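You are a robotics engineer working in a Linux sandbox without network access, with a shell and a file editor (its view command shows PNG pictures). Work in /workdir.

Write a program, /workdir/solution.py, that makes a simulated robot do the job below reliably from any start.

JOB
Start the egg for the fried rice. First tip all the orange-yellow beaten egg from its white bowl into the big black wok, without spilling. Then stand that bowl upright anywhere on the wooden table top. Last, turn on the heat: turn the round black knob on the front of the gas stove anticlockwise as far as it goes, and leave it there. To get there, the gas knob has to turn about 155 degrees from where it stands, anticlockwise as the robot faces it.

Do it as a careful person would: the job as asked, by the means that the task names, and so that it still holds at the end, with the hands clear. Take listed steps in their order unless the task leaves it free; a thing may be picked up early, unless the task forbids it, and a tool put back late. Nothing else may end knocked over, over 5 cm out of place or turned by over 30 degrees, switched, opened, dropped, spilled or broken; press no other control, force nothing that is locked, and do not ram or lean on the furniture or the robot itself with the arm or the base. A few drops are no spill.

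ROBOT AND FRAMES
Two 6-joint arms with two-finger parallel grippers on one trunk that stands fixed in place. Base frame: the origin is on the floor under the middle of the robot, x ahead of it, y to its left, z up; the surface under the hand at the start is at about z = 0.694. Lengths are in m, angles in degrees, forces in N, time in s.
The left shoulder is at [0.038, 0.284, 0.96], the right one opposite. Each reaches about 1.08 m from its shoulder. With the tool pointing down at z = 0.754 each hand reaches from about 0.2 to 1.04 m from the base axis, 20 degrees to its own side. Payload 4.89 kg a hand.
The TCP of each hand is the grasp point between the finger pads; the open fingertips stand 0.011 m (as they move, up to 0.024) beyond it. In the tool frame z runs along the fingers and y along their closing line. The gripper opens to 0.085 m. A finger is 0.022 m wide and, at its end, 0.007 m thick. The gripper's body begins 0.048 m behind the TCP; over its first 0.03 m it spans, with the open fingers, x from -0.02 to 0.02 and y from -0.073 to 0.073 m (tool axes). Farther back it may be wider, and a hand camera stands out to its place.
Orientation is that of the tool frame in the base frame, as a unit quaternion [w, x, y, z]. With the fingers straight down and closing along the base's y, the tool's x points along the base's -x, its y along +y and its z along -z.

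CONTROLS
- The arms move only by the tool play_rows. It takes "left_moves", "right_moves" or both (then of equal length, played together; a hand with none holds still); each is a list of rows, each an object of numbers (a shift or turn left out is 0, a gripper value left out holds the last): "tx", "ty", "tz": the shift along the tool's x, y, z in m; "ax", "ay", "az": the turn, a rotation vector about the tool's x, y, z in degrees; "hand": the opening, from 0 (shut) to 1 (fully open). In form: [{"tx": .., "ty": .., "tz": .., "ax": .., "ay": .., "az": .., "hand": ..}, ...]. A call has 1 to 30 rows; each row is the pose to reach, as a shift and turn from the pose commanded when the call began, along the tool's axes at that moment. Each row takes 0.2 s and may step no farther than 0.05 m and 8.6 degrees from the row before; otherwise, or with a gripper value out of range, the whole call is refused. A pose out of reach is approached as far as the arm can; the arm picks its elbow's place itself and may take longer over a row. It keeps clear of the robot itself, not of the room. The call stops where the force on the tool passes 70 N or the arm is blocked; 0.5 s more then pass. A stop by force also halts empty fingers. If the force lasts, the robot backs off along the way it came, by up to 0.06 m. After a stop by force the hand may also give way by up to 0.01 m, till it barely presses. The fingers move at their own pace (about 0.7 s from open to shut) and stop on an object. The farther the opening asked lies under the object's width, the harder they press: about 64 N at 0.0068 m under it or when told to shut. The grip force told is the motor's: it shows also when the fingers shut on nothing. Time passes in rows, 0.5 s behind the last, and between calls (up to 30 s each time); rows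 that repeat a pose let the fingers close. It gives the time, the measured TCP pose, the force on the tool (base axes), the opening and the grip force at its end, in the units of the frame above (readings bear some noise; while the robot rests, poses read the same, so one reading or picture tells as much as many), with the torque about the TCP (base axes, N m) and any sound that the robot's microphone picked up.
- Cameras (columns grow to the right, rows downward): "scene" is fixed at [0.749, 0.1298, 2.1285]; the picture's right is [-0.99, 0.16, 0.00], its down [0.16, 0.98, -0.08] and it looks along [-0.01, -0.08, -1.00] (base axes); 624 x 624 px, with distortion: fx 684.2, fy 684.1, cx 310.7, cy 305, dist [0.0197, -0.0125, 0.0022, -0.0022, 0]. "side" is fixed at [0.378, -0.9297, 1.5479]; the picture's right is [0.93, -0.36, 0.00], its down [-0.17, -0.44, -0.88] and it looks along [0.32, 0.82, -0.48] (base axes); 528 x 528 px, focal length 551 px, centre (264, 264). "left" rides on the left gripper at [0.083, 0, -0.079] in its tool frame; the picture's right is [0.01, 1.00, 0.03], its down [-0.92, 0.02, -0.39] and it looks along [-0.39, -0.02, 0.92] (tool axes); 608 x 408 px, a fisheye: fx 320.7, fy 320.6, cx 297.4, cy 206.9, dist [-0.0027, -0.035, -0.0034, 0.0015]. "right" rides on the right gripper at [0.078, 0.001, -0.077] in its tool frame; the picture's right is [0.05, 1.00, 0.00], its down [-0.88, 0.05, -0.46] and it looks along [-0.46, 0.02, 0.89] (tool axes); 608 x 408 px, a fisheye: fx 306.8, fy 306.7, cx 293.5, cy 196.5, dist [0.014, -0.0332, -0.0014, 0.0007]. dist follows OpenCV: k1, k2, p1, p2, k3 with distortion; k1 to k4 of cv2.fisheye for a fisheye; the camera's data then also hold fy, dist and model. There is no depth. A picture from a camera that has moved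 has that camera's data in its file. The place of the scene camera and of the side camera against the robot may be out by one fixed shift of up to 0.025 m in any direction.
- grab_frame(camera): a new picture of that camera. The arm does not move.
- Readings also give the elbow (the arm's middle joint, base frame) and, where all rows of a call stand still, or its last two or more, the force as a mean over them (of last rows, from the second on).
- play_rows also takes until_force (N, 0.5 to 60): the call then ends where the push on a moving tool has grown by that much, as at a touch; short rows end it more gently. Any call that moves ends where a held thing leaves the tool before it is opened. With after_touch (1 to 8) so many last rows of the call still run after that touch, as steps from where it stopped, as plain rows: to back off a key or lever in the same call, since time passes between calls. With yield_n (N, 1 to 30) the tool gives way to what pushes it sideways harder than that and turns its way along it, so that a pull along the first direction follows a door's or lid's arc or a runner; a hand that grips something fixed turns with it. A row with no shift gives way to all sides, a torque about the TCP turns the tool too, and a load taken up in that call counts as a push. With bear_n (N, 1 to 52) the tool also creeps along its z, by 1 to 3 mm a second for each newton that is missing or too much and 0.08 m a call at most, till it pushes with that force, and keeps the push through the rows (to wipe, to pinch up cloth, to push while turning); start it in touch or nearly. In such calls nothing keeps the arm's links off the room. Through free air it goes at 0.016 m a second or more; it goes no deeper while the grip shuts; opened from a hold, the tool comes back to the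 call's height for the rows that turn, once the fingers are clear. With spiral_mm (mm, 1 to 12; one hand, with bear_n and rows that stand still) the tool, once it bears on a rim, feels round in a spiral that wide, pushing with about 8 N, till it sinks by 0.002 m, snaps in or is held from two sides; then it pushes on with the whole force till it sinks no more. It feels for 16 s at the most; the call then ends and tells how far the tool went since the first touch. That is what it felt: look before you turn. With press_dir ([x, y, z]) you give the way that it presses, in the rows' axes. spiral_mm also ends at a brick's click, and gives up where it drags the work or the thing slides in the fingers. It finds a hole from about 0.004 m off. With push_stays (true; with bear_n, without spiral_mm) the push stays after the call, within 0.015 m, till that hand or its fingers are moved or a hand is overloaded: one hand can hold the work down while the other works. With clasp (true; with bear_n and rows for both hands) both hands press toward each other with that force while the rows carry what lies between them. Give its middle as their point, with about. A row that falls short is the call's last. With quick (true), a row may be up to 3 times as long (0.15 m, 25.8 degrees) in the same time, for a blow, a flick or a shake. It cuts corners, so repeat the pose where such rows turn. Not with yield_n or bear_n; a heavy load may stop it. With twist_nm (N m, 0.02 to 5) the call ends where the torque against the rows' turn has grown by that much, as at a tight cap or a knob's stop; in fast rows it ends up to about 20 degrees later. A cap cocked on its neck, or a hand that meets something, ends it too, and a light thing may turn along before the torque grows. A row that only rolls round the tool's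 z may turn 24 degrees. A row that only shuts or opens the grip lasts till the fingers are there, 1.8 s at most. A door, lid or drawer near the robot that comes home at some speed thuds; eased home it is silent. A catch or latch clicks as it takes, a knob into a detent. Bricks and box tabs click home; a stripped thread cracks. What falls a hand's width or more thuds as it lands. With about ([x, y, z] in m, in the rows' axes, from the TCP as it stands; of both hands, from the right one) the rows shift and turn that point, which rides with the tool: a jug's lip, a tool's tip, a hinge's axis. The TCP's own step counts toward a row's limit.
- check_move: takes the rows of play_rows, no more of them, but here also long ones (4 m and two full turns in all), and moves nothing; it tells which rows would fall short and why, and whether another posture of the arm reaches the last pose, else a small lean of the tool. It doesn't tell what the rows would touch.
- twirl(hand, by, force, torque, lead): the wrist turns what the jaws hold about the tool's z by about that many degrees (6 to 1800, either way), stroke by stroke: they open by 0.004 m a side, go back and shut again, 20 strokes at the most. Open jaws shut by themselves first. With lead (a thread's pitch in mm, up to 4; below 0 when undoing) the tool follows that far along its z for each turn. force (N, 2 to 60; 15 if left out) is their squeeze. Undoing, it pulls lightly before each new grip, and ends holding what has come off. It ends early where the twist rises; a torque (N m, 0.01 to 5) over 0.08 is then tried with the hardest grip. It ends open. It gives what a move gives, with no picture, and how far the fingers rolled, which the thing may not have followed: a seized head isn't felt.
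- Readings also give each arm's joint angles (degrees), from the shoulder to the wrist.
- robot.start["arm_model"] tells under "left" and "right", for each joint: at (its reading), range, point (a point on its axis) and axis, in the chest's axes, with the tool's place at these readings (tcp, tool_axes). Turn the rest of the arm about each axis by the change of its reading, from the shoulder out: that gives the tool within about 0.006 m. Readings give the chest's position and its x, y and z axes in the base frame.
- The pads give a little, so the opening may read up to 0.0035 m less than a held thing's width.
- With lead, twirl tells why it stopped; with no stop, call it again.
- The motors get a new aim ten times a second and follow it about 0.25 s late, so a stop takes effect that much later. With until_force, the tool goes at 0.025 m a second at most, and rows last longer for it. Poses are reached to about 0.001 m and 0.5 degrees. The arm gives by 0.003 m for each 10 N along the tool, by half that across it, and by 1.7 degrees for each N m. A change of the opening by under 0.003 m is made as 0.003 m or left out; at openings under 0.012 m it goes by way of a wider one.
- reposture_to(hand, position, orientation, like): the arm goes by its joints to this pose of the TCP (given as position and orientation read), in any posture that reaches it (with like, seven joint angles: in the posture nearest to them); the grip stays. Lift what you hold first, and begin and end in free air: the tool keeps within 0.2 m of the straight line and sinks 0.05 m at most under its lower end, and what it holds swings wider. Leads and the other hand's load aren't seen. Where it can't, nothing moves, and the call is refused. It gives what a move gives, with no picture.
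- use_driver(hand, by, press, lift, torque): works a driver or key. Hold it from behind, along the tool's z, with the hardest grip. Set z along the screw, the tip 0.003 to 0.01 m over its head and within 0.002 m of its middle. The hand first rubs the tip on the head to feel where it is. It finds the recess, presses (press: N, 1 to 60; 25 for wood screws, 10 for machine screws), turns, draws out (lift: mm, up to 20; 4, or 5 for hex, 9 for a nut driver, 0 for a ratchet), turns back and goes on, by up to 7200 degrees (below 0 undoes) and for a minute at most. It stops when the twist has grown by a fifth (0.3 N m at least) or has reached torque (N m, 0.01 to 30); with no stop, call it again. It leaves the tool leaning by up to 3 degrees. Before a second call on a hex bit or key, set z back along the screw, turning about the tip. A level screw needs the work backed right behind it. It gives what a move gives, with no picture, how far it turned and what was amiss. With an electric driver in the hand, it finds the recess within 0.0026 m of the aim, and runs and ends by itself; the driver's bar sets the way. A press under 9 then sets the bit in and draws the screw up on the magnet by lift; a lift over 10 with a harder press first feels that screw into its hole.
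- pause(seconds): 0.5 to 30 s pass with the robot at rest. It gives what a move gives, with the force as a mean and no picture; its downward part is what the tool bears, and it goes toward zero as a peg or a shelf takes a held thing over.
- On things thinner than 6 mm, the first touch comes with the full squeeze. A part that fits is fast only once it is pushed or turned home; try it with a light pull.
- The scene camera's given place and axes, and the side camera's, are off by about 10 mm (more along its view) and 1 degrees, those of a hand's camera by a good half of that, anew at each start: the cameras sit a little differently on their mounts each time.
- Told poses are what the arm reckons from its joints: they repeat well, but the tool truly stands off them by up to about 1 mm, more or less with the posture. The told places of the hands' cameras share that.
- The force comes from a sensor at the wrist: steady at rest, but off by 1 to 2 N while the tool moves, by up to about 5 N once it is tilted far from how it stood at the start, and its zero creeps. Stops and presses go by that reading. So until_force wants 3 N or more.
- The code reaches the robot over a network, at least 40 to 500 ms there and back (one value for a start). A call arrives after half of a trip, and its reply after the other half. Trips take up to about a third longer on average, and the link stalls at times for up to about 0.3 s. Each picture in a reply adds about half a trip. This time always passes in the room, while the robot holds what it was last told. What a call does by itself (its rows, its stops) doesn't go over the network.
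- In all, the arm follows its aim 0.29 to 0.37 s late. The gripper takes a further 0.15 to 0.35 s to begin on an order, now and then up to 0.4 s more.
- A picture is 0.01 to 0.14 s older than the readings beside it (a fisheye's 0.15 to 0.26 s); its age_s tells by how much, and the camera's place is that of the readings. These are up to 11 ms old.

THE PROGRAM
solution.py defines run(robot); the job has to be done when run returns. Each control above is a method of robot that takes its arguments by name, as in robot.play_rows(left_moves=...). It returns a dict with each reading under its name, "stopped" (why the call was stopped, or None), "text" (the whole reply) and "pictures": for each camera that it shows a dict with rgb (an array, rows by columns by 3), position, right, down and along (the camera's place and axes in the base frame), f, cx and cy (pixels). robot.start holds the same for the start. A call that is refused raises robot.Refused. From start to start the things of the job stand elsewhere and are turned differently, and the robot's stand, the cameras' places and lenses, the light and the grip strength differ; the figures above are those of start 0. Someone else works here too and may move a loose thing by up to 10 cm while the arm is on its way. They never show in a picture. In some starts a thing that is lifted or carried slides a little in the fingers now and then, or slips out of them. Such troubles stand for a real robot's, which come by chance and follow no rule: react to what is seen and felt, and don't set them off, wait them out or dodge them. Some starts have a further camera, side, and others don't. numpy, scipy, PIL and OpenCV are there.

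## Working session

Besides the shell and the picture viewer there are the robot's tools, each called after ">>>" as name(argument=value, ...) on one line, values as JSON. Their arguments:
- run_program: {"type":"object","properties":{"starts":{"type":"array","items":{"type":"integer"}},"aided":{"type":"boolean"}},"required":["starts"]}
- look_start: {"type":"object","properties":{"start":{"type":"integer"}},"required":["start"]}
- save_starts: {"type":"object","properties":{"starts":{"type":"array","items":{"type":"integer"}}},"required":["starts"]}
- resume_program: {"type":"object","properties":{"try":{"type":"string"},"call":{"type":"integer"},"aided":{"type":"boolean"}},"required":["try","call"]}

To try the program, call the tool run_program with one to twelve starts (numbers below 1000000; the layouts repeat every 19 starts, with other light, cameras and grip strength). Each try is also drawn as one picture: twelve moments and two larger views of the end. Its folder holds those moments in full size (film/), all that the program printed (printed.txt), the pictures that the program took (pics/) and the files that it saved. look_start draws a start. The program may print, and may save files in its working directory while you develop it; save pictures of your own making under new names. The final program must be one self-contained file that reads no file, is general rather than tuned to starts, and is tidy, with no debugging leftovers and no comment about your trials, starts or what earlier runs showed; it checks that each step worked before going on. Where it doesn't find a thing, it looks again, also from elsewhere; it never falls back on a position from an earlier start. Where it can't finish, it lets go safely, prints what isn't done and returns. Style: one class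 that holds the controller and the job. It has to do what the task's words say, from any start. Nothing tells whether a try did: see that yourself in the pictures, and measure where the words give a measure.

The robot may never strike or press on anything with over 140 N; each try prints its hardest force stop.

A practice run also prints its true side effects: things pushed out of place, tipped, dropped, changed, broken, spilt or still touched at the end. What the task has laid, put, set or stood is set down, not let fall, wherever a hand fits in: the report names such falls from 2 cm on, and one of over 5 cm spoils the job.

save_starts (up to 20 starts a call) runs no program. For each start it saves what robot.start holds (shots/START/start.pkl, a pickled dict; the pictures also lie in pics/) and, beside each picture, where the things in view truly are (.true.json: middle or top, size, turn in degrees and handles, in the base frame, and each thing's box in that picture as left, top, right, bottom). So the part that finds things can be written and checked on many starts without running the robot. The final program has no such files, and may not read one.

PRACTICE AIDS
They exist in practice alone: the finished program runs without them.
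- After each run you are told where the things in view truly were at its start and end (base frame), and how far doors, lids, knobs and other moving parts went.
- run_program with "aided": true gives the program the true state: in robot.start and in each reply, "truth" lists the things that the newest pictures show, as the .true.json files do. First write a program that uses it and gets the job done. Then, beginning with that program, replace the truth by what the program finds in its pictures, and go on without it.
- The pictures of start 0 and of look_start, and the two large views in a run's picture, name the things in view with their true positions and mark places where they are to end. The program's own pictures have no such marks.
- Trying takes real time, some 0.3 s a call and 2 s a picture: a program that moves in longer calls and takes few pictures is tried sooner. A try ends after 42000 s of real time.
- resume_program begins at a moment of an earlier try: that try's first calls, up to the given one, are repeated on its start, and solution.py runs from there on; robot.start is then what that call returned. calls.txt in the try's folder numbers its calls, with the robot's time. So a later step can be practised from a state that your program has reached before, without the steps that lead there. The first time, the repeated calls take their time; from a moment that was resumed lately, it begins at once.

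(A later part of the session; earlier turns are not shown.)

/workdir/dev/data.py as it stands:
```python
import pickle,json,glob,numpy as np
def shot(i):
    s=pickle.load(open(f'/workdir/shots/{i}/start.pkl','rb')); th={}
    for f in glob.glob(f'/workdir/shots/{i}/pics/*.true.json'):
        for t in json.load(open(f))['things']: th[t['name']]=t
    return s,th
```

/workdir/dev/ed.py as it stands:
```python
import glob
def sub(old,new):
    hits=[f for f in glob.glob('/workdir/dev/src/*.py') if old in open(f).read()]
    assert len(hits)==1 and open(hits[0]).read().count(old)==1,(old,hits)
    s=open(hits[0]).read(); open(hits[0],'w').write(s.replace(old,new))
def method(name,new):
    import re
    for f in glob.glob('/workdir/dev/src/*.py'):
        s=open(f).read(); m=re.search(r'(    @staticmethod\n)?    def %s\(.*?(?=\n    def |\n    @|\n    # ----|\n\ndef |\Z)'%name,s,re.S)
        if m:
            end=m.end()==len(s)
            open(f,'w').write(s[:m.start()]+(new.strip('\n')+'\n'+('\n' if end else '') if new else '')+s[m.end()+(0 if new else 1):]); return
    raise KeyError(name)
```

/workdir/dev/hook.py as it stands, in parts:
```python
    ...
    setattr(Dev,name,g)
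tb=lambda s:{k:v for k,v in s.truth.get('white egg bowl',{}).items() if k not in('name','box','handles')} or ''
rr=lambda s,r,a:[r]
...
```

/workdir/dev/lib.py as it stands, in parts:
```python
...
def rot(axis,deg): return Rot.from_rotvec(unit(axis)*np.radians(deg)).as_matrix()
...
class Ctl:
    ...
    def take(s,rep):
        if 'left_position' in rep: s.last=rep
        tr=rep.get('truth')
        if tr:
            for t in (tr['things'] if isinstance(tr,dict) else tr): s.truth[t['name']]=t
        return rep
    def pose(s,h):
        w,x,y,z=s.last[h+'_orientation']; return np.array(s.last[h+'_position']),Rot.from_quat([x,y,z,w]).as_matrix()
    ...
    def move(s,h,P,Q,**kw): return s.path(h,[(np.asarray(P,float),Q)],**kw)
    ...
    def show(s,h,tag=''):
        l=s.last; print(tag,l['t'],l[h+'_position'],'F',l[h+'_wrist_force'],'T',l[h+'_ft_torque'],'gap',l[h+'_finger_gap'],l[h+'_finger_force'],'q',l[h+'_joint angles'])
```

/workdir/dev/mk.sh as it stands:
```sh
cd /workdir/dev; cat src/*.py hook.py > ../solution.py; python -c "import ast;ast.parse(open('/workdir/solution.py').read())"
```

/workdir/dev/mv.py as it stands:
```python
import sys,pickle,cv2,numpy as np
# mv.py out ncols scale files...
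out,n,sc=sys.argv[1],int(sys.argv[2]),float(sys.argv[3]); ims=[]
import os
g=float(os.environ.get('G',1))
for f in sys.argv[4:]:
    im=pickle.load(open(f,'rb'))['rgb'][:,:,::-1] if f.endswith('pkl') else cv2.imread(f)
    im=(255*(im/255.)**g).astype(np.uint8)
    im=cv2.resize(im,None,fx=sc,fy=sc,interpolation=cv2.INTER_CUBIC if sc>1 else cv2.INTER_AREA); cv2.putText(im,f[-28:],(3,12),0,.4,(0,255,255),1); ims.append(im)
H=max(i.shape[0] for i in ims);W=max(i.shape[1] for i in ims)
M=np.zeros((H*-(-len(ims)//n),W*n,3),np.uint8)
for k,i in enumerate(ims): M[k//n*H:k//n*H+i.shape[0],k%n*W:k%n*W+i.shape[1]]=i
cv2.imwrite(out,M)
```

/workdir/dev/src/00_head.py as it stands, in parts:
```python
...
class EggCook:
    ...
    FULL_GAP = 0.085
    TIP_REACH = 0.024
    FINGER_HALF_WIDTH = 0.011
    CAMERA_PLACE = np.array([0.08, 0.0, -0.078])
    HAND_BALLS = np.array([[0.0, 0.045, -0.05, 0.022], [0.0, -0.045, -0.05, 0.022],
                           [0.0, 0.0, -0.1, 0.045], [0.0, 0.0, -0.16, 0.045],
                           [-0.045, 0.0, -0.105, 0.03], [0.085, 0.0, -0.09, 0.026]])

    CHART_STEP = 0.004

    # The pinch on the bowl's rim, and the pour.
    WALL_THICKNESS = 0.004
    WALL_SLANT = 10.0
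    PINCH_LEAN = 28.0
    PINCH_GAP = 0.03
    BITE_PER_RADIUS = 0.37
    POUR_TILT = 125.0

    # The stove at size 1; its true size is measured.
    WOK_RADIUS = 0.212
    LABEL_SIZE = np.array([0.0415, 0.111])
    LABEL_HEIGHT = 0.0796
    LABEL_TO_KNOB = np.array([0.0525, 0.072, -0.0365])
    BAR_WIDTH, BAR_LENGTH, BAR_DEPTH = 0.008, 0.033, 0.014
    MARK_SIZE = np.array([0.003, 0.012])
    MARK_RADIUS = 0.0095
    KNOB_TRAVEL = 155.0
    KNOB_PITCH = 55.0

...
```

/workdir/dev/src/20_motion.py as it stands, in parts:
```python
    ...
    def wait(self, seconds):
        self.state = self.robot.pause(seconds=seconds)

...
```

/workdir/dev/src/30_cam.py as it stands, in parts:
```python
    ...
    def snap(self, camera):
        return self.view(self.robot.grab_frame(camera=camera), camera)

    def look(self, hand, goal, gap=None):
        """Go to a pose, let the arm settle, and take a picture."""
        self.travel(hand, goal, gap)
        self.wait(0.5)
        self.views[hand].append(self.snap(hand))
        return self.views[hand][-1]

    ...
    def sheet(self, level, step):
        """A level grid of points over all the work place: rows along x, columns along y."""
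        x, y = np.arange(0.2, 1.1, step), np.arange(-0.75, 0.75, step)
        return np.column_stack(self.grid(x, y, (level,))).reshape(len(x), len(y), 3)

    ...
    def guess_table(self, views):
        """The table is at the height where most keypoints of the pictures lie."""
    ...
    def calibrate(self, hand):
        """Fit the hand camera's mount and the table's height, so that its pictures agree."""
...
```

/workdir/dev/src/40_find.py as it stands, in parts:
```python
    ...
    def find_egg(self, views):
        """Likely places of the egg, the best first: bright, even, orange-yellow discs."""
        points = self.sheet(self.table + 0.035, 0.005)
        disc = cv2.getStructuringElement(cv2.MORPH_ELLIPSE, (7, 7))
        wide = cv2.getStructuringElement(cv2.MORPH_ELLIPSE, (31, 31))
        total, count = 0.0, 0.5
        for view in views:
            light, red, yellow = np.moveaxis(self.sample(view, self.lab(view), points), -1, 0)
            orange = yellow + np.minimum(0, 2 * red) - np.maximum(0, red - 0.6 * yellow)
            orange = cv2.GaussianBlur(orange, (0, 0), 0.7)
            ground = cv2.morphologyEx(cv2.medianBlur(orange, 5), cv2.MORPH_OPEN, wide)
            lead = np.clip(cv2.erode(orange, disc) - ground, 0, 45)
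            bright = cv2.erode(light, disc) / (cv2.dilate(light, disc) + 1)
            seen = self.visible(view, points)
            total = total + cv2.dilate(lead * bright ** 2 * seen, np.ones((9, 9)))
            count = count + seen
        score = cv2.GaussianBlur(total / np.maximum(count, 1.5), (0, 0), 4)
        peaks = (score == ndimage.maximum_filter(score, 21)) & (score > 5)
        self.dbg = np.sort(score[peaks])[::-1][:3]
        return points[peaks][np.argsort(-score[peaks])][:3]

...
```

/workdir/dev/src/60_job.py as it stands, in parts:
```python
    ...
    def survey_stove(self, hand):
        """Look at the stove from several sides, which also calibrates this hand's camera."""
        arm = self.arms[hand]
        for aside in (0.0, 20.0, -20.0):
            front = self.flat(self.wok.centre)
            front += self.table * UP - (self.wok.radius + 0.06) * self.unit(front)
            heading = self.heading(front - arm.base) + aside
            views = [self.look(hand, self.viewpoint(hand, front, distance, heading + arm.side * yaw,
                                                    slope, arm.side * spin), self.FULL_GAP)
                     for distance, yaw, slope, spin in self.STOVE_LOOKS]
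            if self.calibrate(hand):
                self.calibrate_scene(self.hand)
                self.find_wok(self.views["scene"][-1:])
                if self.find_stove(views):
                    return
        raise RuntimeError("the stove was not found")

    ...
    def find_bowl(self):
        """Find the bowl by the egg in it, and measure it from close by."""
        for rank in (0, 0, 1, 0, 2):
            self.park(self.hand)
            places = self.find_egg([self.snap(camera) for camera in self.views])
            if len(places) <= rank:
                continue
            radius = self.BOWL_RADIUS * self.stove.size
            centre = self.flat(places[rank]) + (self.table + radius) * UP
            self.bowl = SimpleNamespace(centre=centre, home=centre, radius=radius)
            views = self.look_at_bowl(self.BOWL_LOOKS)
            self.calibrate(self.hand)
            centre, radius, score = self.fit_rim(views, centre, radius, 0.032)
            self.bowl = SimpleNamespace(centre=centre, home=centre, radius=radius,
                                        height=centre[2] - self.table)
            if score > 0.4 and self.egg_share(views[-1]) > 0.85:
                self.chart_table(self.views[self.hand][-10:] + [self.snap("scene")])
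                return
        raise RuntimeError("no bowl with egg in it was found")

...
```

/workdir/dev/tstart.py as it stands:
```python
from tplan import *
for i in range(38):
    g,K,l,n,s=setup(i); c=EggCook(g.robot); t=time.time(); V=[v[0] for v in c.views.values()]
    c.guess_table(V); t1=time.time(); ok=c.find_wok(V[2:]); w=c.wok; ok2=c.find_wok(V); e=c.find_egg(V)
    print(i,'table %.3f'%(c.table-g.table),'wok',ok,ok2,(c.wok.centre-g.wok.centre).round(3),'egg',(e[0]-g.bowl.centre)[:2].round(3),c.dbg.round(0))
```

```bash
cd /workdir/dev && python - <<'E'
from ed import *
from data import *
B=np.array([shot(i)[1]['white egg bowl']['centre'] for i in range(19)]); print(B.min(0),B.max(0))
sub("    CHART_STEP = 0.004\n","""    # Wished looks, as distance, yaw, slope and spin; and the cell of the table's chart.
    STOVE_LOOKS = ((0.42, -15, 28, -65), (0.40, 10, 33, 50), (0.36, 35, 48, 0))
    BOWL_LOOKS = ((0.30, -45, 32, 40), (0.26, 35, 25, 70), (0.24, 0, 4, -20))
    CHART_STEP = 0.004
""")
sub("    POUR_TILT = 125.0\n","    POUR_TILT = 125.0\n    DRAIN_TIME, DRIP_TIME = 10.0, 4.0\n")
sub("    WOK_RADIUS = 0.212\n","    WOK_RADIUS, BOWL_RADIUS = 0.211, 0.057\n")
sub("np.arange(0.2, 1.1, step), np.arange(-0.75, 0.75, step)","np.arange(0.22, 1.07, step), np.arange(-0.65, 0.7, step)")
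sub("            if self.calibrate(hand):\n                self.calibrate_scene","            if self.guess_table(views) and self.calibrate(hand):\n                self.calibrate_scene")
sub("total = total + cv2.dilate(lead * bright ** 2 * seen, np.ones((9, 9)))","total = total + cv2.dilate(np.sqrt(lead) * bright * seen, np.ones((9, 9)))")
sub("score = cv2.GaussianBlur(total / np.maximum(count, 1.5), (0, 0), 4)","score = cv2.GaussianBlur(total / np.maximum(count, 2.0), (0, 0), 4) ** 2")
sub("(score > 5)","(score > 3)")
sub("places = self.find_egg([self.snap(camera) for camera in self.views])","self.wait(0.5)\n            places = self.find_egg([self.snap(camera) for camera in self.views])")
E
sh mk.sh; OMP_NUM_THREADS=1 python tstart.py | cut -d' ' -f1-3,9-
```

```text
[0.365 0.094 0.719] [0.721 0.525 0.843]
0 table -0.016 -0.003 -0.012] egg [ 0.005 -0.007] [26.  6.  6.]
1 table -0.022  0.001 -0.018] egg [0.003 0.004] [15.  8.  5.]
2 table 0.005 0.003] egg [0.01  0.004] [11.  4.  3.]
3 table -0.015   0.004 -0.014] egg [ 0.007 -0.004] [15.  7.  5.]
4 table 0.053 0.072 -0.016] egg [-0.023 -0.022] [21. 10.  5.]
5 table -0.033  -0.008 -0.023] egg [0.01  0.019] [18.  6.  5.]
6 table 0.003 0.017  0.004] egg [-0.008  0.01 ] [18.  4.  4.]
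7 table -0.040  0.01  -0.03 ] egg [ 0.013 -0.001] [21.  5.  4.]
8 table 0.011  0.007] egg [-0.003 -0.022] [15.  3.]
9 table 0.017  0.012] egg [-0.007 -0.019] [24.  8.  6.]
10 table 0.005  0.003] egg [-0.01  -0.012] [21.  5.  5.]
11 table -0.009  0.01  -0.006] egg [0.008 0.   ] [14.  5.  5.]
12 table 0.001 0.017 0.002] egg [0.003 0.002] [21.  7.  7.]
13 table 0.004  0.004] egg [-0.006  0.002] [19.  4.  4.]
14 table -0.002  -0.008 -0.004] egg [ 0.006 -0.005] [19.  8.  8.]
15 table 0.016  0.031] egg [0.002 0.008] [14.  5.  5.]
16 table -0.012 -0.007] egg [-0.006 -0.017] [19.  6.  5.]
17 table 0.002  0.    -0.001] egg [0.01  0.008] [18.  8.  6.]
18 table 0.012 0.028  0.006] egg [0.001 0.013] [17. 13.  8.]
19 table 0.003  -0.002] egg [-0.005 -0.012] [26.  4.  4.]
20 table -0.005 0.009 -0.004] egg [-0.002 -0.002] [16.  4.  4.]
21 table -0.003  0.011 -0.006] egg [ 0.005 -0.016] [16.  7.  4.]
22 table -0.007 0.001] egg [0.002 0.011] [11.  7.  5.]
23 table -0.001  0.003 -0.004] egg [-0.003 -0.007] [18.  6.  5.]
24 table 0.017 0.015  0.016] egg [-0.005 -0.001] [13. 13.  9.]
25 table 0.037 0.007  0.034] egg [-0.028 -0.01 ] [24.  6.  5.]
26 table -0.013  0.008 -0.013] egg [ 0.013 -0.001] [24.  6.  5.]
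27 table -0.004  0.005 -0.003] egg [ 0.007 -0.002] [15.  4.  3.]
28 table -0.001  0.002 -0.007] egg [-0.002 -0.004] [27.  6.  5.]
29 table 0.009   -0.002  0.003] egg [ 0.    -0.008] [21.  7.  5.]
30 table 0.026 0.011  0.02 ] egg [-0.002 -0.01 ] [12.  7.  4.]
31 table -0.001 -0.047 -0.002] egg [ 0.003 -0.018] [13.  6.  5.]
32 table 0.004 -0.003] egg [-0.011 -0.023] [16.  3.]
33 table -0.039 -0.037 -0.038] egg [-0.004 -0.02 ] [18.  5.  4.]
34 table 0.014   0.072 -0.05 ] egg [-0.003 -0.017] [17.  5.  5.]
35 table 0.012  -0.029  0.015] egg [ 0.009 -0.022] [18. 12.  7.]
36 table 0.025  0.02 ] egg [ 0.005 -0.022] [10.  7.  5.]
37 table -0.018 -0.005 -0.014] egg [0.001 0.004] [17.  8.  5.]
```

>>> run_program(starts=[0,5], aided=true)

```text
start 0: the program ran to its end; ended at 226 s after 98 calls; force stops 0; side effects: none; picture: runs/011_start0/film.png
truly, at the start (base frame, m): white egg bowl middle [0.565, 0.097, 0.723], turned 32.0 degrees; wok middle [0.918, 0.024, 0.871], turned -88.0 degrees; gas knob middle [0.69, -0.05, 0.737], turned to 0.0 degrees (shut 0.0, open 160.0)
truly, at the end (base frame, m): white egg bowl middle [0.563, 0.196, 0.723], turned 39.0 degrees; wok middle [0.918, 0.024, 0.871], turned -88.0 degrees; gas knob middle [0.69, -0.05, 0.737], turned to 160.0 degrees (shut 0.0, open 160.0)
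truly, parts that move: gas knob turns from 0 (shut) to 160 (open) degrees: 0 at the start, 0 to 160 on the way, 160 at the end; cartridge bay lid turns from 0 (shut) to 105 (open) degrees: -0 at the start, -0 to -0 on the way, -0 at the end; cartridge lock slider slides from 0 (shut) to 22 (open) mm: 22.1 at the start, 21.5 to 22.1 on the way, 21.5 at the end; dial turns from 0 (shut) to 355 (open) degrees: 0 at the start, 0 to 0 on the way, 0 at the end
21 0.14 0.13] gap 0.0056 61.6 q[ 20.  25. 130. 183. 100.  -3.] {'centre': [0.562, 0.196, 0.793], 'size': [0.115, 0.112, 0.056], 'yaw': 40.0, 'tilt': 1, 'foot_top_z': [0.763, 0.823]}
 118.2 v22   play stand_bowl stopped in row 13 (left hand): the force on the tool changed by as much as was asked; the commanded pose now lies on the row's line, as far along as the tool got [] F[ 0.2 -1.9 -1.1] T[0.19 0.12 0.13] gap 0.0056 61.9 q[ 20.  37. 130. 195. 100.  -3.]
 120.3 v22   gap 0.03 F[ 0.2 -1.8  0.2] T[0.26 0.06 0.12] gap 0.03 0.1 q[ 20.  36. 130. 195. 100.  -3.] []
 122.9 v22 stand_bowl
 126.7 v24 fit_rim [0.5632 0.1962 0.7509] 0.0573 0.65
 126.7 v24 egg_share 0.0
 126.7 v24 check_bowl True
 131.2 v24 plan_knob ('right', -45)
 146.6 v27 survey_stove 0.6949 wok [0.9121 0.0252 0.9187] 0.213 knob [ 0.6753 -0.0504  0.7379] 0.998 -178.3
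 152.9 v28 fit_pointer [-0.  -0.2 -0.8] 1.2 0.67 0.0
 160.4 v28   gap 0.005 F[-0.6 -0.1  1.6] T[ 0.1   0.07 -0.05] gap 0.0083 24.6 q[ 25.  48. 105. 186. 104.  19.] []
 164.9 v28   play stroke_knob None [] F[0.4 0.  1.5] T[0.23 0.04 0.06] gap 0.0083 25.2 q[ 37.  58.  88. 159. 143.  14.]
 166.9 v28   gap 0.028 F[ 0.2 -0.7  1.7] T[0.16 0.11 0.07] gap 0.0281 0.1 q[ 37.  58.  88. 159. 143.  14.] []
 169.1 v28 stroke_knob False
 173.0 v29 fit_pointer [ 0.   0.2 -0.1] 44.2 0.73 44.4
 180.9 v29   gap 0.0299 F[-1.4 -1.2  1.8] T[0.05 0.01 0.03] gap 0.0333 25.4 q[ 10.  57. 112. 217.  60.  37.] []
 190.5 v29   play stroke_knob None [] F[-3.7 -2.9 -1.5] T[0.23 0.22 0.  ] gap 0.0333 25.1 q[ 37.  58.  88. 158. 144.  14.]
 192.8 v29   gap 0.0529 F[ 0.8 -0.6  1.5] T[0.13 0.13 0.01] gap 0.0528 0.0 q[ 37.  58.  88. 158. 144.  14.] []
 195.0 v29 stroke_knob False
 199.0 v30 fit_pointer [-0.  -0.1  0.3] 133.9 0.69 134.5
 206.9 v30   gap 0.005 F[-1.5 -1.8  2.2] T[-0.03  0.01  0.02] gap 0.0083 47.7 q[  9.  57. 112. 217.  59.  37.] []
 209.2 v30   play stroke_knob None [] F[-1.1 -0.9  2. ] T[ 0.09  0.2  -0.01] gap 0.0083 47.8 q[ 13.  52. 112. 208.  71.  30.]
 214.3 v30   play stroke_knob stopped in row 22 (right hand): the torque grew by the amount asked; the commanded pose is now the measured one [] F[-0.1 -3.6  0.5] T[0.41 0.04 0.04] gap 0.0083 48.3 q[ 18.  49. 110. 198.  85.  25.]
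 216.2 v30   gap 0.028 F[-0.6 -1.5  1.7] T[0.14 0.09 0.09] gap 0.0277 0.0 q[ 18.  49. 110. 198.  85.  25.] []
 218.4 v30 stroke_knob True
 221.7 v31 fit_pointer [-0.   0.3  0.2] 160.0 0.74 160.0
The egg is in the wok, the bowl stands on the table, and the knob is at its stop.

start 5: the program ran to its end; ended at 230 s after 100 calls; force stops 0; side effects: none; picture: runs/011_start5/film.png
truly, at the start (base frame, m): white egg bowl middle [0.425, 0.451, 0.843], turned -120.0 degrees; wok middle [0.854, -0.128, 1.016], turned -93.0 degrees; gas knob middle [0.583, -0.194, 0.86], turned to 0.0 degrees (shut 0.0, open 160.0)
truly, at the end (base frame, m): white egg bowl middle [0.427, 0.45, 0.843], turned -119.0 degrees; wok middle [0.854, -0.128, 1.016], turned -92.0 degrees; gas knob middle [0.583, -0.194, 0.86], turned to 160.0 degrees (shut 0.0, open 160.0)
truly, parts that move: gas knob turns from 0 (shut) to 160 (open) degrees: 0 at the start, 0 to 160 on the way, 160 at the end; cartridge bay lid turns from 0 (shut) to 105 (open) degrees: -0 at the start, -0 to -0 on the way, -0 at the end; cartridge lock slider slides from 0 (shut) to 26 (open) mm: 25.8 at the start, 25.4 to 25.8 on the way, 25.4 at the end; dial turns from 0 (shut) to 355 (open) degrees: 0 at the start, 0 to 0 on the way, 0 at the end
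.4 q[ -4. -13. 144. 155. 108.  16.] {'centre': [0.427, 0.449, 0.91], 'size': [0.134, 0.13, 0.066], 'yaw': -118.0, 'tilt': 2, 'foot_top_z': [0.875, 0.946]}
 121.1 v22   play stand_bowl stopped in row 13 (left hand): the force on the tool changed by as much as was asked; the commanded pose now lies on the row's line, as far along as the tool got [] F[ 0.3  0.4 -0.1] T[-0.05  0.04 -0.03] gap 0.0067 28.5 q[ -4.   0. 149. 173. 109.  15.]
 123.0 v22   gap 0.03 F[0.4 0.4 0. ] T[-0.02  0.04 -0.03] gap 0.03 0.1 q[ -4.  -0. 149. 172. 108.  15.] []
 125.5 v22 stand_bowl
 129.9 v24 fit_rim [0.427  0.4512 0.8763] 0.0672 0.44
 129.9 v24 egg_share 0.23333333333333334
 129.9 v24 check_bowl True
 133.9 v24 plan_knob ('right', -45)
 148.9 v27 survey_stove 0.8098 wok [ 0.8515 -0.1212  1.0674] 0.245 knob [ 0.5663 -0.1942  0.8598] 1.17 177.3
 155.3 v28 fit_pointer [ 0.  -0.1 -0.8] 0.1 0.61 0.0
 162.1 v28   gap 0.0064 F[0.2 0.4 1.9] T[-0.06  0.18 -0.03] gap 0.0096 18.3 q[ 15.  20. 133. 186. 100.  15.] []
 166.8 v28   play stroke_knob None [] F[ 0.6 -0.1  3.3] T[ 0.05  0.04 -0.2 ] gap 0.0096 18.4 q[ 32.  31. 119. 165. 143.  12.]
 168.8 v28   gap 0.0294 F[0.3 1.1 0.7] T[-0.03  0.06 -0.15] gap 0.0295 0.2 q[ 32.  31. 119. 165. 143.  12.] []
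 170.8 v28 stroke_knob False
 174.8 v29 fit_pointer [-0.  -0.3  0.1] 44.4 0.65 44.6
 183.1 v29   gap 0.0356 F[-4.2  3.1  8.5] T[-0.56  0.47  0.01] gap 0.0389 17.0 q[ -9.  30. 143. 215.  50.  25.] []
 193.3 v29   play stroke_knob None [] F[-4.4  7.7 13.1] T[0.13 0.18 0.19] gap 0.0389 16.8 q[ 32.  31. 119. 164. 143.  12.]
 195.7 v29   gap 0.0586 F[1.  0.5 1.7] T[ 0.1   0.22 -0.16] gap 0.0583 0.1 q[ 32.  31. 119. 164. 143.  12.] []
 197.8 v29 stroke_knob False
 201.8 v30 fit_pointer [-0.  -0.2  0.7] 135.7 0.65 135.7
 209.7 v30   gap 0.0064 F[1.  3.8 7.8] T[-0.4   0.2  -0.22] gap 0.0096 18.6 q[ -8.  29. 143. 214.  51.  25.] []
 212.8 v30   play stroke_knob None [] F[1.5 6.  9.8] T[-0.26  0.42  0.12] gap 0.0096 19.0 q[ -3.  24. 142. 205.  63.  21.]
 217.9 v30   play stroke_knob stopped in row 21 (right hand): the torque grew by the amount asked; the commanded pose is now the measured one [] F[0.7 0.2 2.6] T[-0.12  0.27  0.02] gap 0.0096 18.7 q[  5.  20. 138. 196.  79.  17.]
 220.0 v30   gap 0.0294 F[-0.3  0.   2.4] T[-0.13  0.14 -0.02] gap 0.0295 0.1 q[  5.  20. 138. 196.  79.  17.] []
 222.1 v30 stroke_knob True
 225.4 v31 fit_pointer [ 0.   0.2 -0.1] 160.0 0.54 160.0
The egg is in the wok, the bowl stands on the table, and the knob is at its stop.
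```

```bash
cd /workdir/dev && head -19 ../runs/011_start0/printed.txt | cut -c1-260; echo; head -19 ../runs/011_start5/printed.txt | cut -c1-260; python mv.py /tmp/m.png 4 0.75 ../runs/011_start0/v{14,15,16,18,19,20,21,22}*.pkl ../runs/011_start5/v{14,15,16,18,19,20,21,22}*.pkl
```

```text
  20.9 v07 survey_stove 0.6953 wok [0.9128 0.0242 0.9186] 0.213 knob [ 0.6744 -0.051   0.7375] 1.008 -178.3
  45.5 v13 fit_rim [0.5658 0.0977 0.7509] 0.0573 0.79
  45.5 v13 egg_share 0.9902777777777778
  45.5 v14 find_bowl [0.5658 0.0977 0.7509] 0.0573 0.0557 {'centre': [0.565, 0.097, 0.723], 'size': [0.115, 0.112, 0.056], 'yaw': 32.0, 'tilt': 0, 'foot_top_z': [0.694, 0.751]}
  45.5 v14 plan_pinch -115.0
  51.6 v15 fit_rim [0.5657 0.0975 0.7509] 0.0573 0.86
  58.0 v15   gap 0.0 F[ 0.7 -1.9  0.5] T[0.34 0.14 0.14] gap 0.0056 62.0 q[ 30.  39. 122. 189. 101.  -1.] []
  58.0 v16 check_hold F[ 0.7 -1.9  0.5] T[0.34 0.14 0.14] gap 0.0056 62.0 q[ 30.  39. 122. 189. 101.  -1.] {'centre': [0.565, 0.097, 0.723], 'size': [0.115, 0.112, 0.056], 'yaw': 33.0, 'tilt': 0, 'foot_top_z': [0.694, 0.751]}
  61.5 v17 check_hold F[ 0.7 -2.3 -2.6] T[0.21 0.18 0.11] gap 0.0056 62.0 q[ 29.  29. 122. 179. 100.  -1.] {'centre': [0.564, 0.096, 0.791], 'size': [0.115, 0.112, 0.056], 'yaw': 33.0, 'tilt': 2, 'foot_top_z': [0.76, 0.822]}
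  61.5 v17 take_bowl
  61.5 v18 plan_pour [177.62 225.   100.     0.03   0.03]
  61.5 v18 plan_carry 0.065
  69.1 v19 check_hold F[ 0.5 -1.3 -2.5] T[0.1  0.14 0.07] gap 0.0056 62.2 q[ 26.  46.  58. 131. 102.  -0.] {'centre': [0.84, -0.002, 0.971], 'size': [0.115, 0.112, 0.056], 'yaw': 37.0, 'tilt': 1, 'foot_top_z': [0.941, 1.001]}
  92.3 v20 check_hold F[ 0.8 -5.  -3.4] T[-0.19 -0.1   0.54] gap 0.0056 62.1 q[ 12.  56.  81. 239.  86. 124.] {'centre': [0.876, 0.044, 1.037], 'size': [0.115, 0.112, 0.056], 'yaw': -28.0, 'tilt': 126, 'foot_top_z': [0.97, 1.104]}
 104.2 v21 check_hold F[ 0.2 -1.6 -1.1] T[0.15 0.14 0.09] gap 0.0056 61.9 q[ 26.  46.  57. 131. 102.   0.] {'centre': [0.841, -0.002, 0.97], 'size': [0.115, 0.112, 0.056], 'yaw': 37.0, 'tilt': 1, 'foot_top_z': [0.94, 1.0]}
 104.2 v21 pour_egg
 104.2 v21 plan_stand [0.564  0.198  0.7509] -180 0.064
 104.2 v21 plan_carry 0.06
 110.6 v22 check_hold F[ 0.4 -2.  -1.6] T[0.21 0.14 0.13] gap 0.0056 61.6 q[ 20.  25. 130. 183. 100.  -3.] {'centre': [0.562, 0.196, 0.793], 'size': [0.115, 0.112, 0.056], 'yaw': 40.0, 'tilt': 1, 'foot_top_z': [0.763, 0.823]}

  20.3 v07 survey_stove 0.8111 wok [ 0.8484 -0.1213  1.0685] 0.245 knob [ 0.5661 -0.1918  0.8607] 1.169 177.6
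  41.7 v13 fit_rim [0.4252 0.4529 0.8763] 0.0672 0.58
  41.7 v13 egg_share 1.0
  41.7 v14 find_bowl [0.4252 0.4529 0.8763] 0.0672 0.0651 {'centre': [0.425, 0.451, 0.843], 'size': [0.134, 0.13, 0.066], 'yaw': -120.0, 'tilt': 0, 'foot_top_z': [0.81, 0.876]}
  41.7 v14 plan_pinch -65.0
  48.3 v15 fit_rim [0.4242 0.4525 0.8763] 0.0672 0.48
  54.6 v15   gap 0.0 F[0.4 0.8 1. ] T[-0.03  0.05 -0.01] gap 0.0072 29.2 q[ -4.  -0. 150. 173. 108.  14.] []
  54.6 v16 check_hold F[0.4 0.8 1. ] T[-0.03  0.05 -0.01] gap 0.0072 29.2 q[ -4.  -0. 150. 173. 108.  14.] {'centre': [0.426, 0.45, 0.843], 'size': [0.134, 0.13, 0.066], 'yaw': -120.0, 'tilt': 0, 'foot_top_z': [0.81, 0.876]}
  58.1 v17 check_hold F[ 0.4  0.  -2.1] T[-0.07 -0.02  0.02] gap 0.0067 28.5 q[ -4. -14. 144. 155. 108.  14.] {'centre': [0.426, 0.45, 0.913], 'size': [0.134, 0.13, 0.066], 'yaw': -120.0, 'tilt': 1, 'foot_top_z': [0.879, 0.947]}
  58.1 v17 take_bowl
  58.1 v18 plan_pour [168.04 247.5   50.     0.1    0.03]
  58.1 v18 plan_carry 0.021
  70.6 v19 check_hold F[ 0.8 -0.2 -1.3] T[-0.03  0.16 -0.04] gap 0.0067 28.9 q[ 38.  39.  45. 112. 103.   2.] {'centre': [0.722, -0.124, 1.124], 'size': [0.134, 0.13, 0.066], 'yaw': -175.0, 'tilt': 1, 'foot_top_z': [1.09, 1.159]}
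  92.0 v20 check_hold F[ 3.6 -0.2  1. ] T[ 0.23 -0.05 -0.37] gap 0.0067 28.7 q[ 12.  41.  84. 238.  59. 118.] {'centre': [0.76, -0.053, 1.199], 'size': [0.134, 0.13, 0.066], 'yaw': 169.0, 'tilt': 126, 'foot_top_z': [1.104, 1.294]}
 103.2 v21 check_hold F[ 0.2 -0.4 -0.5] T[ 0.05  0.05 -0.02] gap 0.0067 28.5 q[ 38.  40.  44. 112. 103.   3.] {'centre': [0.724, -0.122, 1.123], 'size': [0.134, 0.13, 0.066], 'yaw': -174.0, 'tilt': 1, 'foot_top_z': [1.088, 1.158]}
 103.2 v21 pour_egg
 103.2 v21 plan_stand [0.424  0.454  0.8763] -135 0.026
 103.2 v21 plan_carry 0.021
 113.6 v22 check_hold F[ 0.2  0.3 -1.1] T[-0.06 -0.04 -0.03] gap 0.0067 28.4 q[ -4. -13. 144. 155. 108.  16.] {'centre': [0.427, 0.449, 0.91], 'size': [0.134, 0.13, 0.066], 'yaw': -118.0, 'tilt': 2, 'foot_top_z': [0.875, 0.946]}
```

View /tmp/m.png

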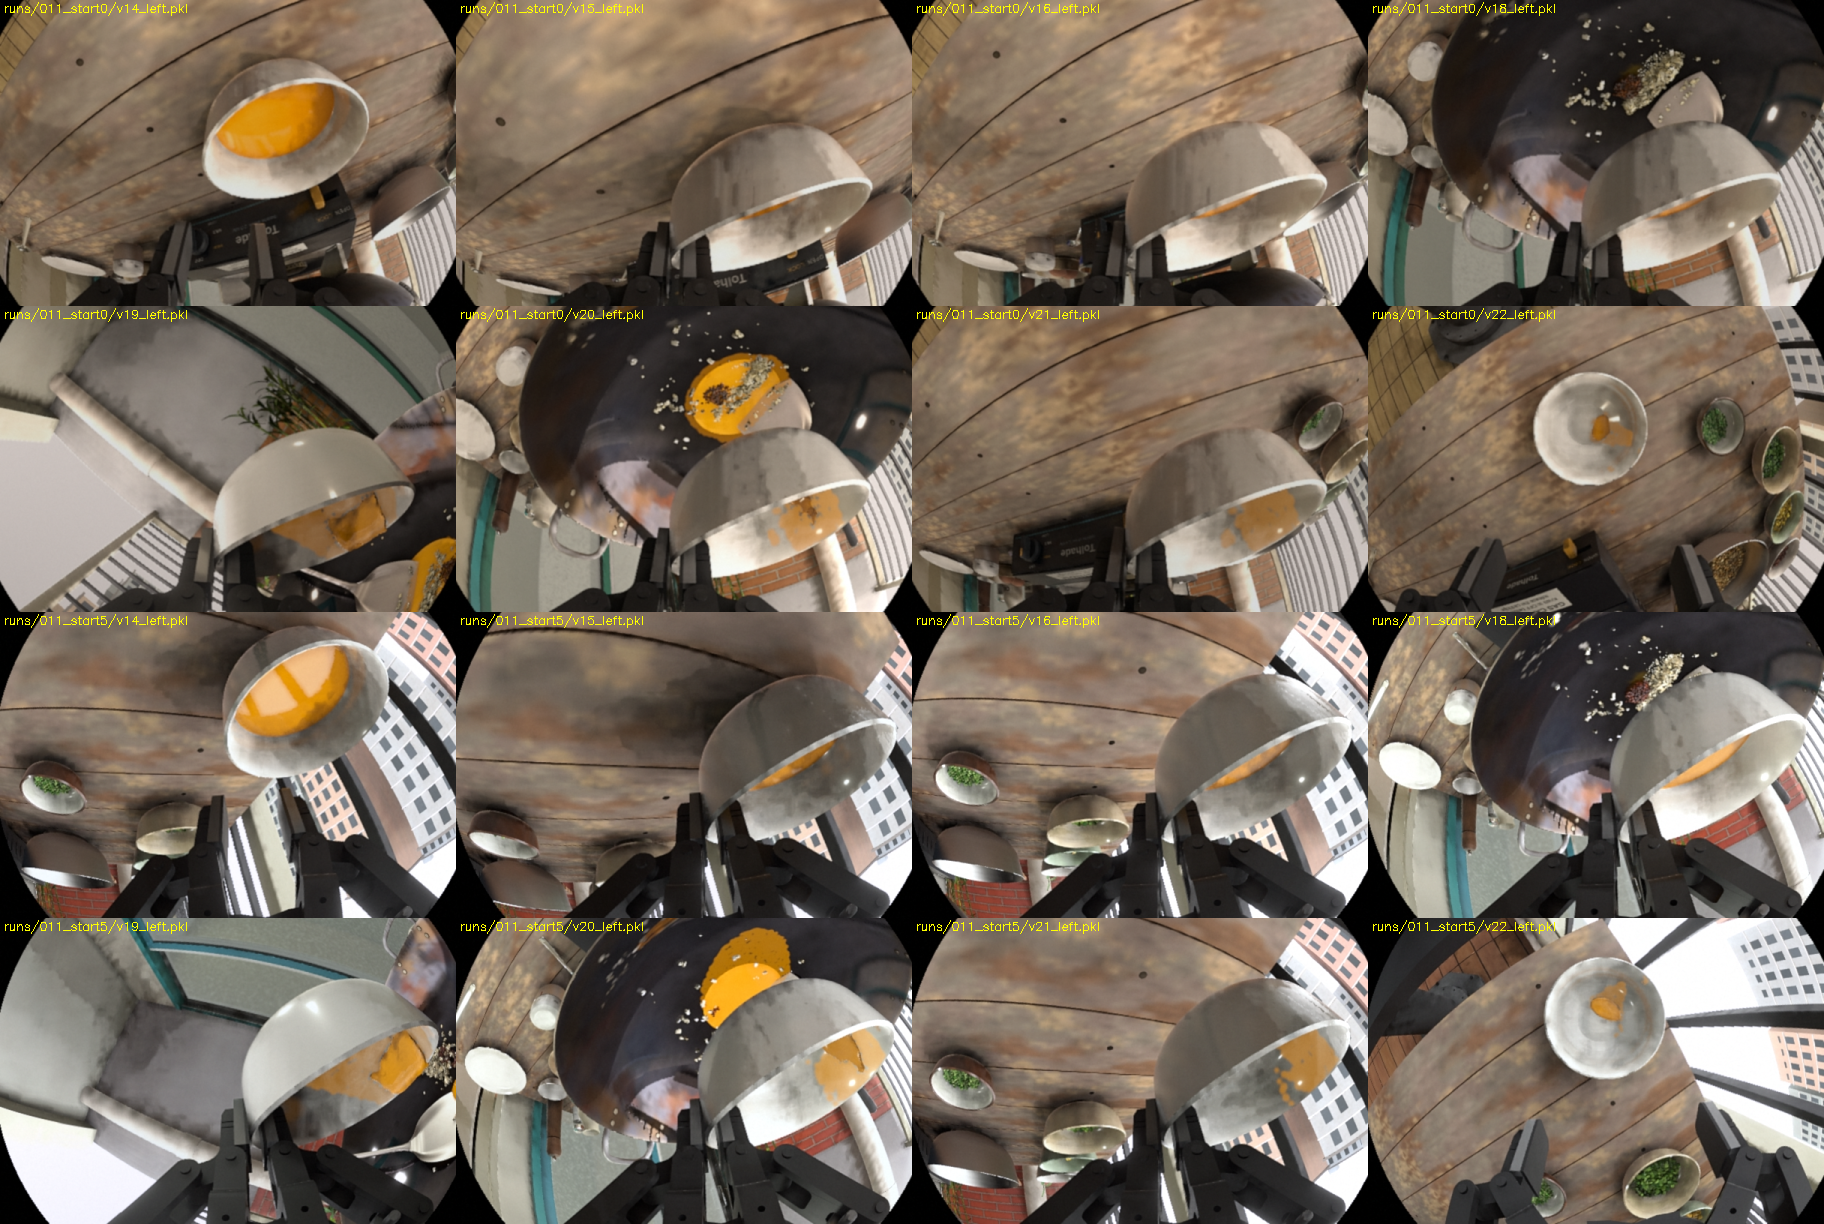

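View /workdir/runs/011_start5/film.png

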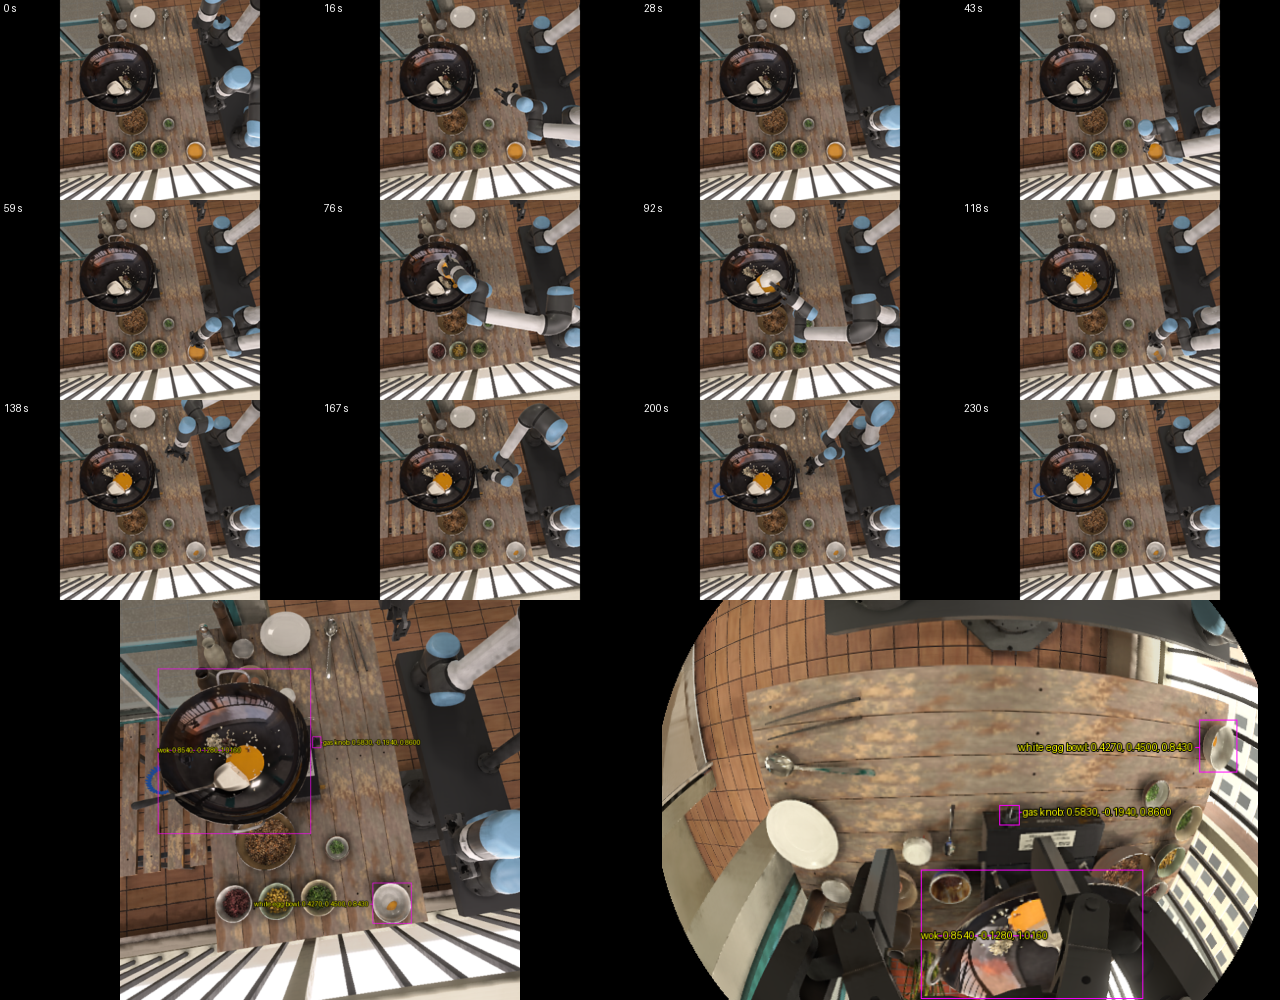

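```bash
cd /workdir/dev && sed -n 36,60p ../runs/011_start5/calls.txt | cut -c1-150; cat > e6.py <<'E'
def run(robot):
    c=Ctl(robot)
    for k in range(12):
        c.snap('left'); c.take(robot.pause(seconds=2 if k<4 else 6)); c.show('left')
E
cat lib.py e6.py > ../solution.py
```

```text
36 58.8 s grab_frame
37 65.1 s play_rows
38 70.6 s play_rows
39 70.9 s grab_frame
40 76.1 s play_rows
41 81.2 s play_rows
42 92.0 s pause
43 92.3 s grab_frame
44 98.4 s play_rows
45 103.2 s pause
46 103.5 s grab_frame
47 108.7 s play_rows
48 113.6 s play_rows
49 113.9 s grab_frame
50 117.8 s play_rows
51 121.1 s play_rows
52 123.0 s play_rows
53 125.5 s play_rows
54 128.6 s play_rows
55 129.9 s pause
56 130.1 s grab_frame
57 130.5 s grab_frame
58 133.9 s play_rows
59 137.0 s play_rows
60 138.3 s pause
```

>>> resume_program(try="011_start5", call=41)

```text
start 5: the program ran to its end; ended at 152 s after 24 calls; force stops 0; side effects: egg bowl tipped; egg bowl is still touched; picture: runs/012_start5/film.png
truly, at the start (base frame, m): white egg bowl middle [0.425, 0.451, 0.843], turned -120.0 degrees; wok middle [0.854, -0.128, 1.016], turned -93.0 degrees; gas knob middle [0.583, -0.194, 0.86], turned to 0.0 degrees (shut 0.0, open 160.0)
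truly, at the end (base frame, m): white egg bowl middle [0.76, -0.053, 1.199], turned 169.0 degrees; wok middle [0.854, -0.128, 1.016], turned -93.0 degrees; gas knob middle [0.583, -0.194, 0.86], turned to 0.0 degrees (shut 0.0, open 160.0); wok spatula middle [1.009, -0.039, 1.046], turned -157.0 degrees; cartridge bay lid middle [0.645, -0.114, 0.901], turned to -0.0 degrees (shut 0.0, open 105.0); cartridge lock slider middle [0.624, -0.01, 0.856], slid to 0.0256 (shut 0.0, open 0.026); gas stove middle [0.797, -0.117, 0.882], turned -93.0 degrees; steel rice bowl middle [0.824, 0.155, 0.857], turned -135.0 degrees
truly, parts that move: gas knob turns from 0 (shut) to 160 (open) degrees: 0 at the start, 0 to 0 on the way, 0 at the end; cartridge bay lid turns from 0 (shut) to 105 (open) degrees: -0 at the start, -0 to -0 on the way, -0 at the end; cartridge lock slider slides from 0 (shut) to 26 (open) mm: 25.8 at the start, 25.6 to 25.8 on the way, 25.6 at the end; dial turns from 0 (shut) to 355 (open) degrees: 0 at the start, 0 to 0 on the way, 0 at the end
 84.4 [0.7425, 0.0116, 1.2312] F [3.3, -0.2, 1.0] T [0.24, -0.03, -0.36] gap 0.0067 27.9 q [11.8, 41.0, 0.0, 83.7, 237.8, 58.7, 118.3]
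 87.6 [0.7425, 0.0116, 1.2312] F [3.3, -0.3, 1.1] T [0.24, -0.02, -0.35] gap 0.0067 29.0 q [11.8, 41.0, 0.0, 83.7, 237.8, 58.7, 118.3]
 90.8 [0.7425, 0.0116, 1.2313] F [3.6, -0.3, 1.0] T [0.23, -0.05, -0.39] gap 0.0067 28.7 q [11.8, 41.0, 0.0, 83.7, 237.8, 58.7, 118.3]
 94.0 [0.7425, 0.0116, 1.2313] F [3.5, -0.5, 0.8] T [0.2, -0.06, -0.36] gap 0.0067 29.3 q [11.8, 41.0, 0.0, 83.7, 237.8, 58.7, 118.3]
 101.1 [0.7425, 0.0116, 1.2312] F [3.6, -0.3, 0.8] T [0.21, -0.06, -0.39] gap 0.0067 28.7 q [11.8, 41.0, 0.0, 83.7, 237.8, 58.7, 118.3]
 108.3 [0.7425, 0.0116, 1.2312] F [3.5, -0.3, 1.0] T [0.24, -0.04, -0.35] gap 0.0067 28.5 q [11.8, 41.0, 0.0, 83.7, 237.8, 58.7, 118.3]
 115.6 [0.7425, 0.0116, 1.2313] F [3.6, -0.1, 0.7] T [0.21, -0.08, -0.41] gap 0.0067 28.5 q [11.8, 41.0, 0.0, 83.7, 237.8, 58.7, 118.3]
 122.8 [0.7425, 0.0116, 1.2312] F [3.4, -0.2, 0.9] T [0.23, -0.04, -0.37] gap 0.0067 28.6 q [11.8, 41.0, 0.0, 83.7, 237.8, 58.7, 118.3]
 129.9 [0.7425, 0.0116, 1.2312] F [3.6, -0.4, 1.0] T [0.23, -0.05, -0.36] gap 0.0067 28.2 q [11.8, 41.0, 0.0, 83.7, 237.8, 58.7, 118.3]
 137.1 [0.7425, 0.0116, 1.2312] F [3.4, -0.3, 0.8] T [0.21, -0.06, -0.36] gap 0.0067 28.9 q [11.8, 41.0, 0.0, 83.7, 237.8, 58.7, 118.3]
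 144.3 [0.7425, 0.0116, 1.2312] F [3.6, -0.5, 0.8] T [0.2, -0.07, -0.35] gap 0.0067 28.7 q [11.8, 41.0, 0.0, 83.7, 237.8, 58.7, 118.3]
 151.5 [0.7425, 0.0116, 1.2312] F [3.7, -0.3, 0.7] T [0.2, -0.09, -0.37] gap 0.0067 28.7 q [11.8, 41.0, 0.0, 83.7, 237.8, 58.7, 118.3]
```

```bash
cd /workdir/dev && python mv.py /tmp/m.png 4 0.7 $(ls -d ../runs/012*)/v*.pkl
```

```text
(no output)
```

View /tmp/m.png

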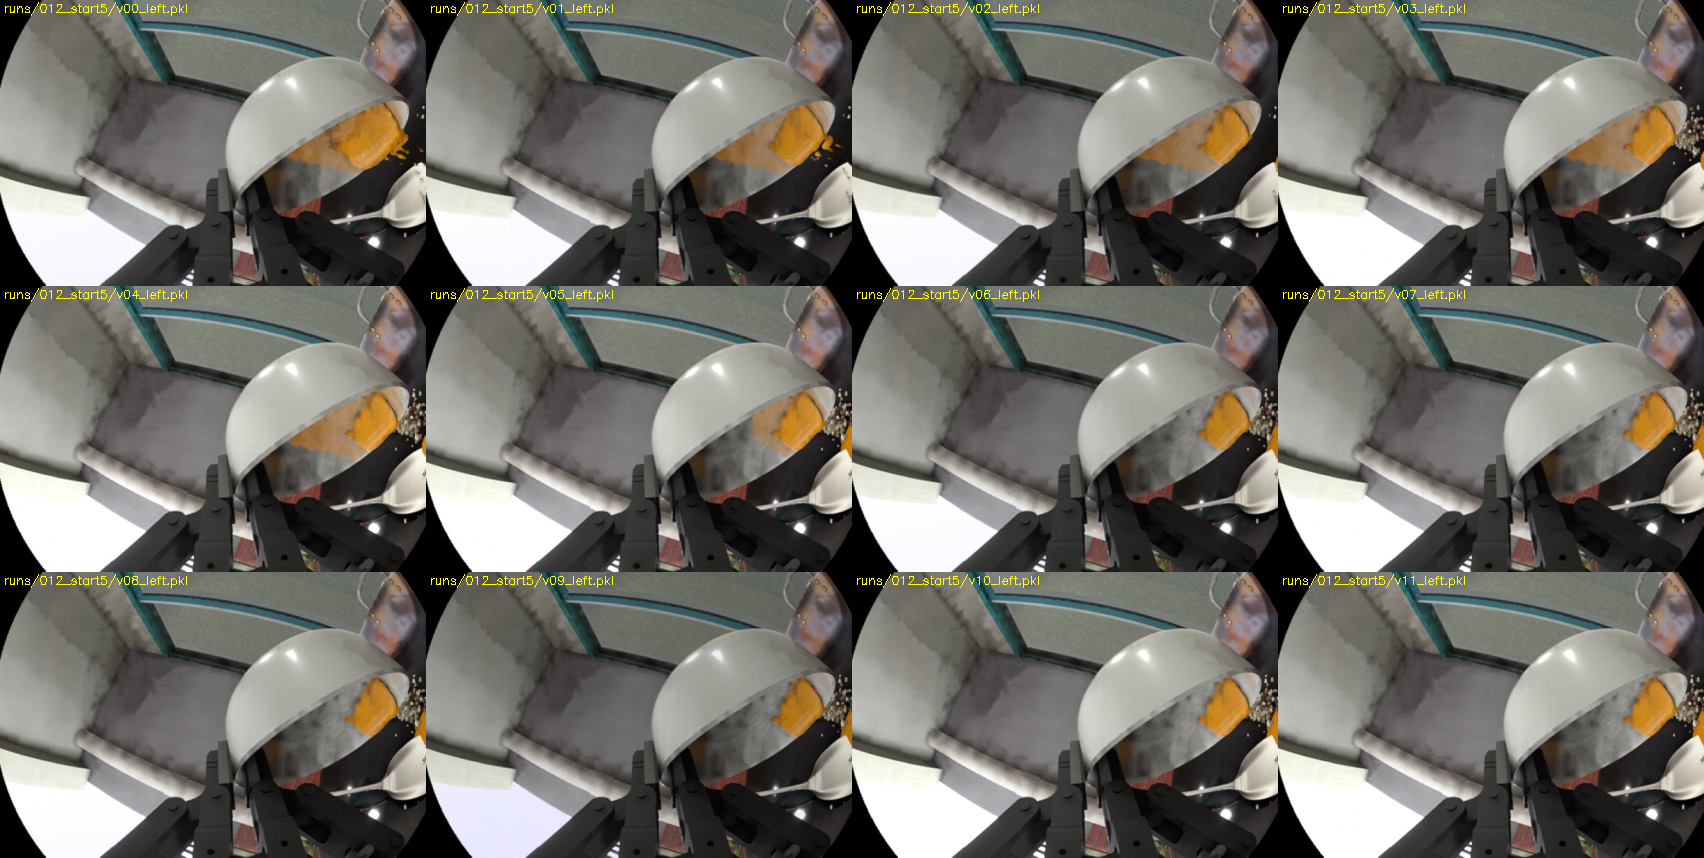

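```bash
cd /workdir/dev && cat > e6.py <<'E'
def run(robot):
    c=Ctl(robot); c.snap('left')
    def shake(d,n,hold=1):
        p,R=c.pose('left'); v=R.T@np.array(d)
        rows=([dict(tx=float(v[0]),ty=float(v[1]),tz=float(v[2]))]*hold+[dict(tx=0.)]*hold)*n
        r=c.take(robot.play_rows(left_moves=rows,quick=True)); print(r['stopped']); c.show('left'); c.snap('left')
    shake([0,0,.02],5); shake([0,0,.02],5); shake([0,0,.04],5); shake([0,0,.04],5); shake([0,0,.04],15); shake([0,0,.08],5); shake([0,0,.08],5)
    p,R=c.pose('left')
    head=168.04+247.5+50; ax=rot(Z,head)@np.array([0,1.,0]); C=np.array([.76,-.053,1.199])
    for a in (12,25):
        Q=rot(ax,a); c.move('left',C+Z*.06+Q@(p-C),Q@R); c.take(robot.pause(seconds=6)); c.show('left'); c.snap('left')
    shake([0,0,.04],5); c.snap('scene')
E
cat lib.py e6.py > ../solution.py
```

```text
(no output)
```

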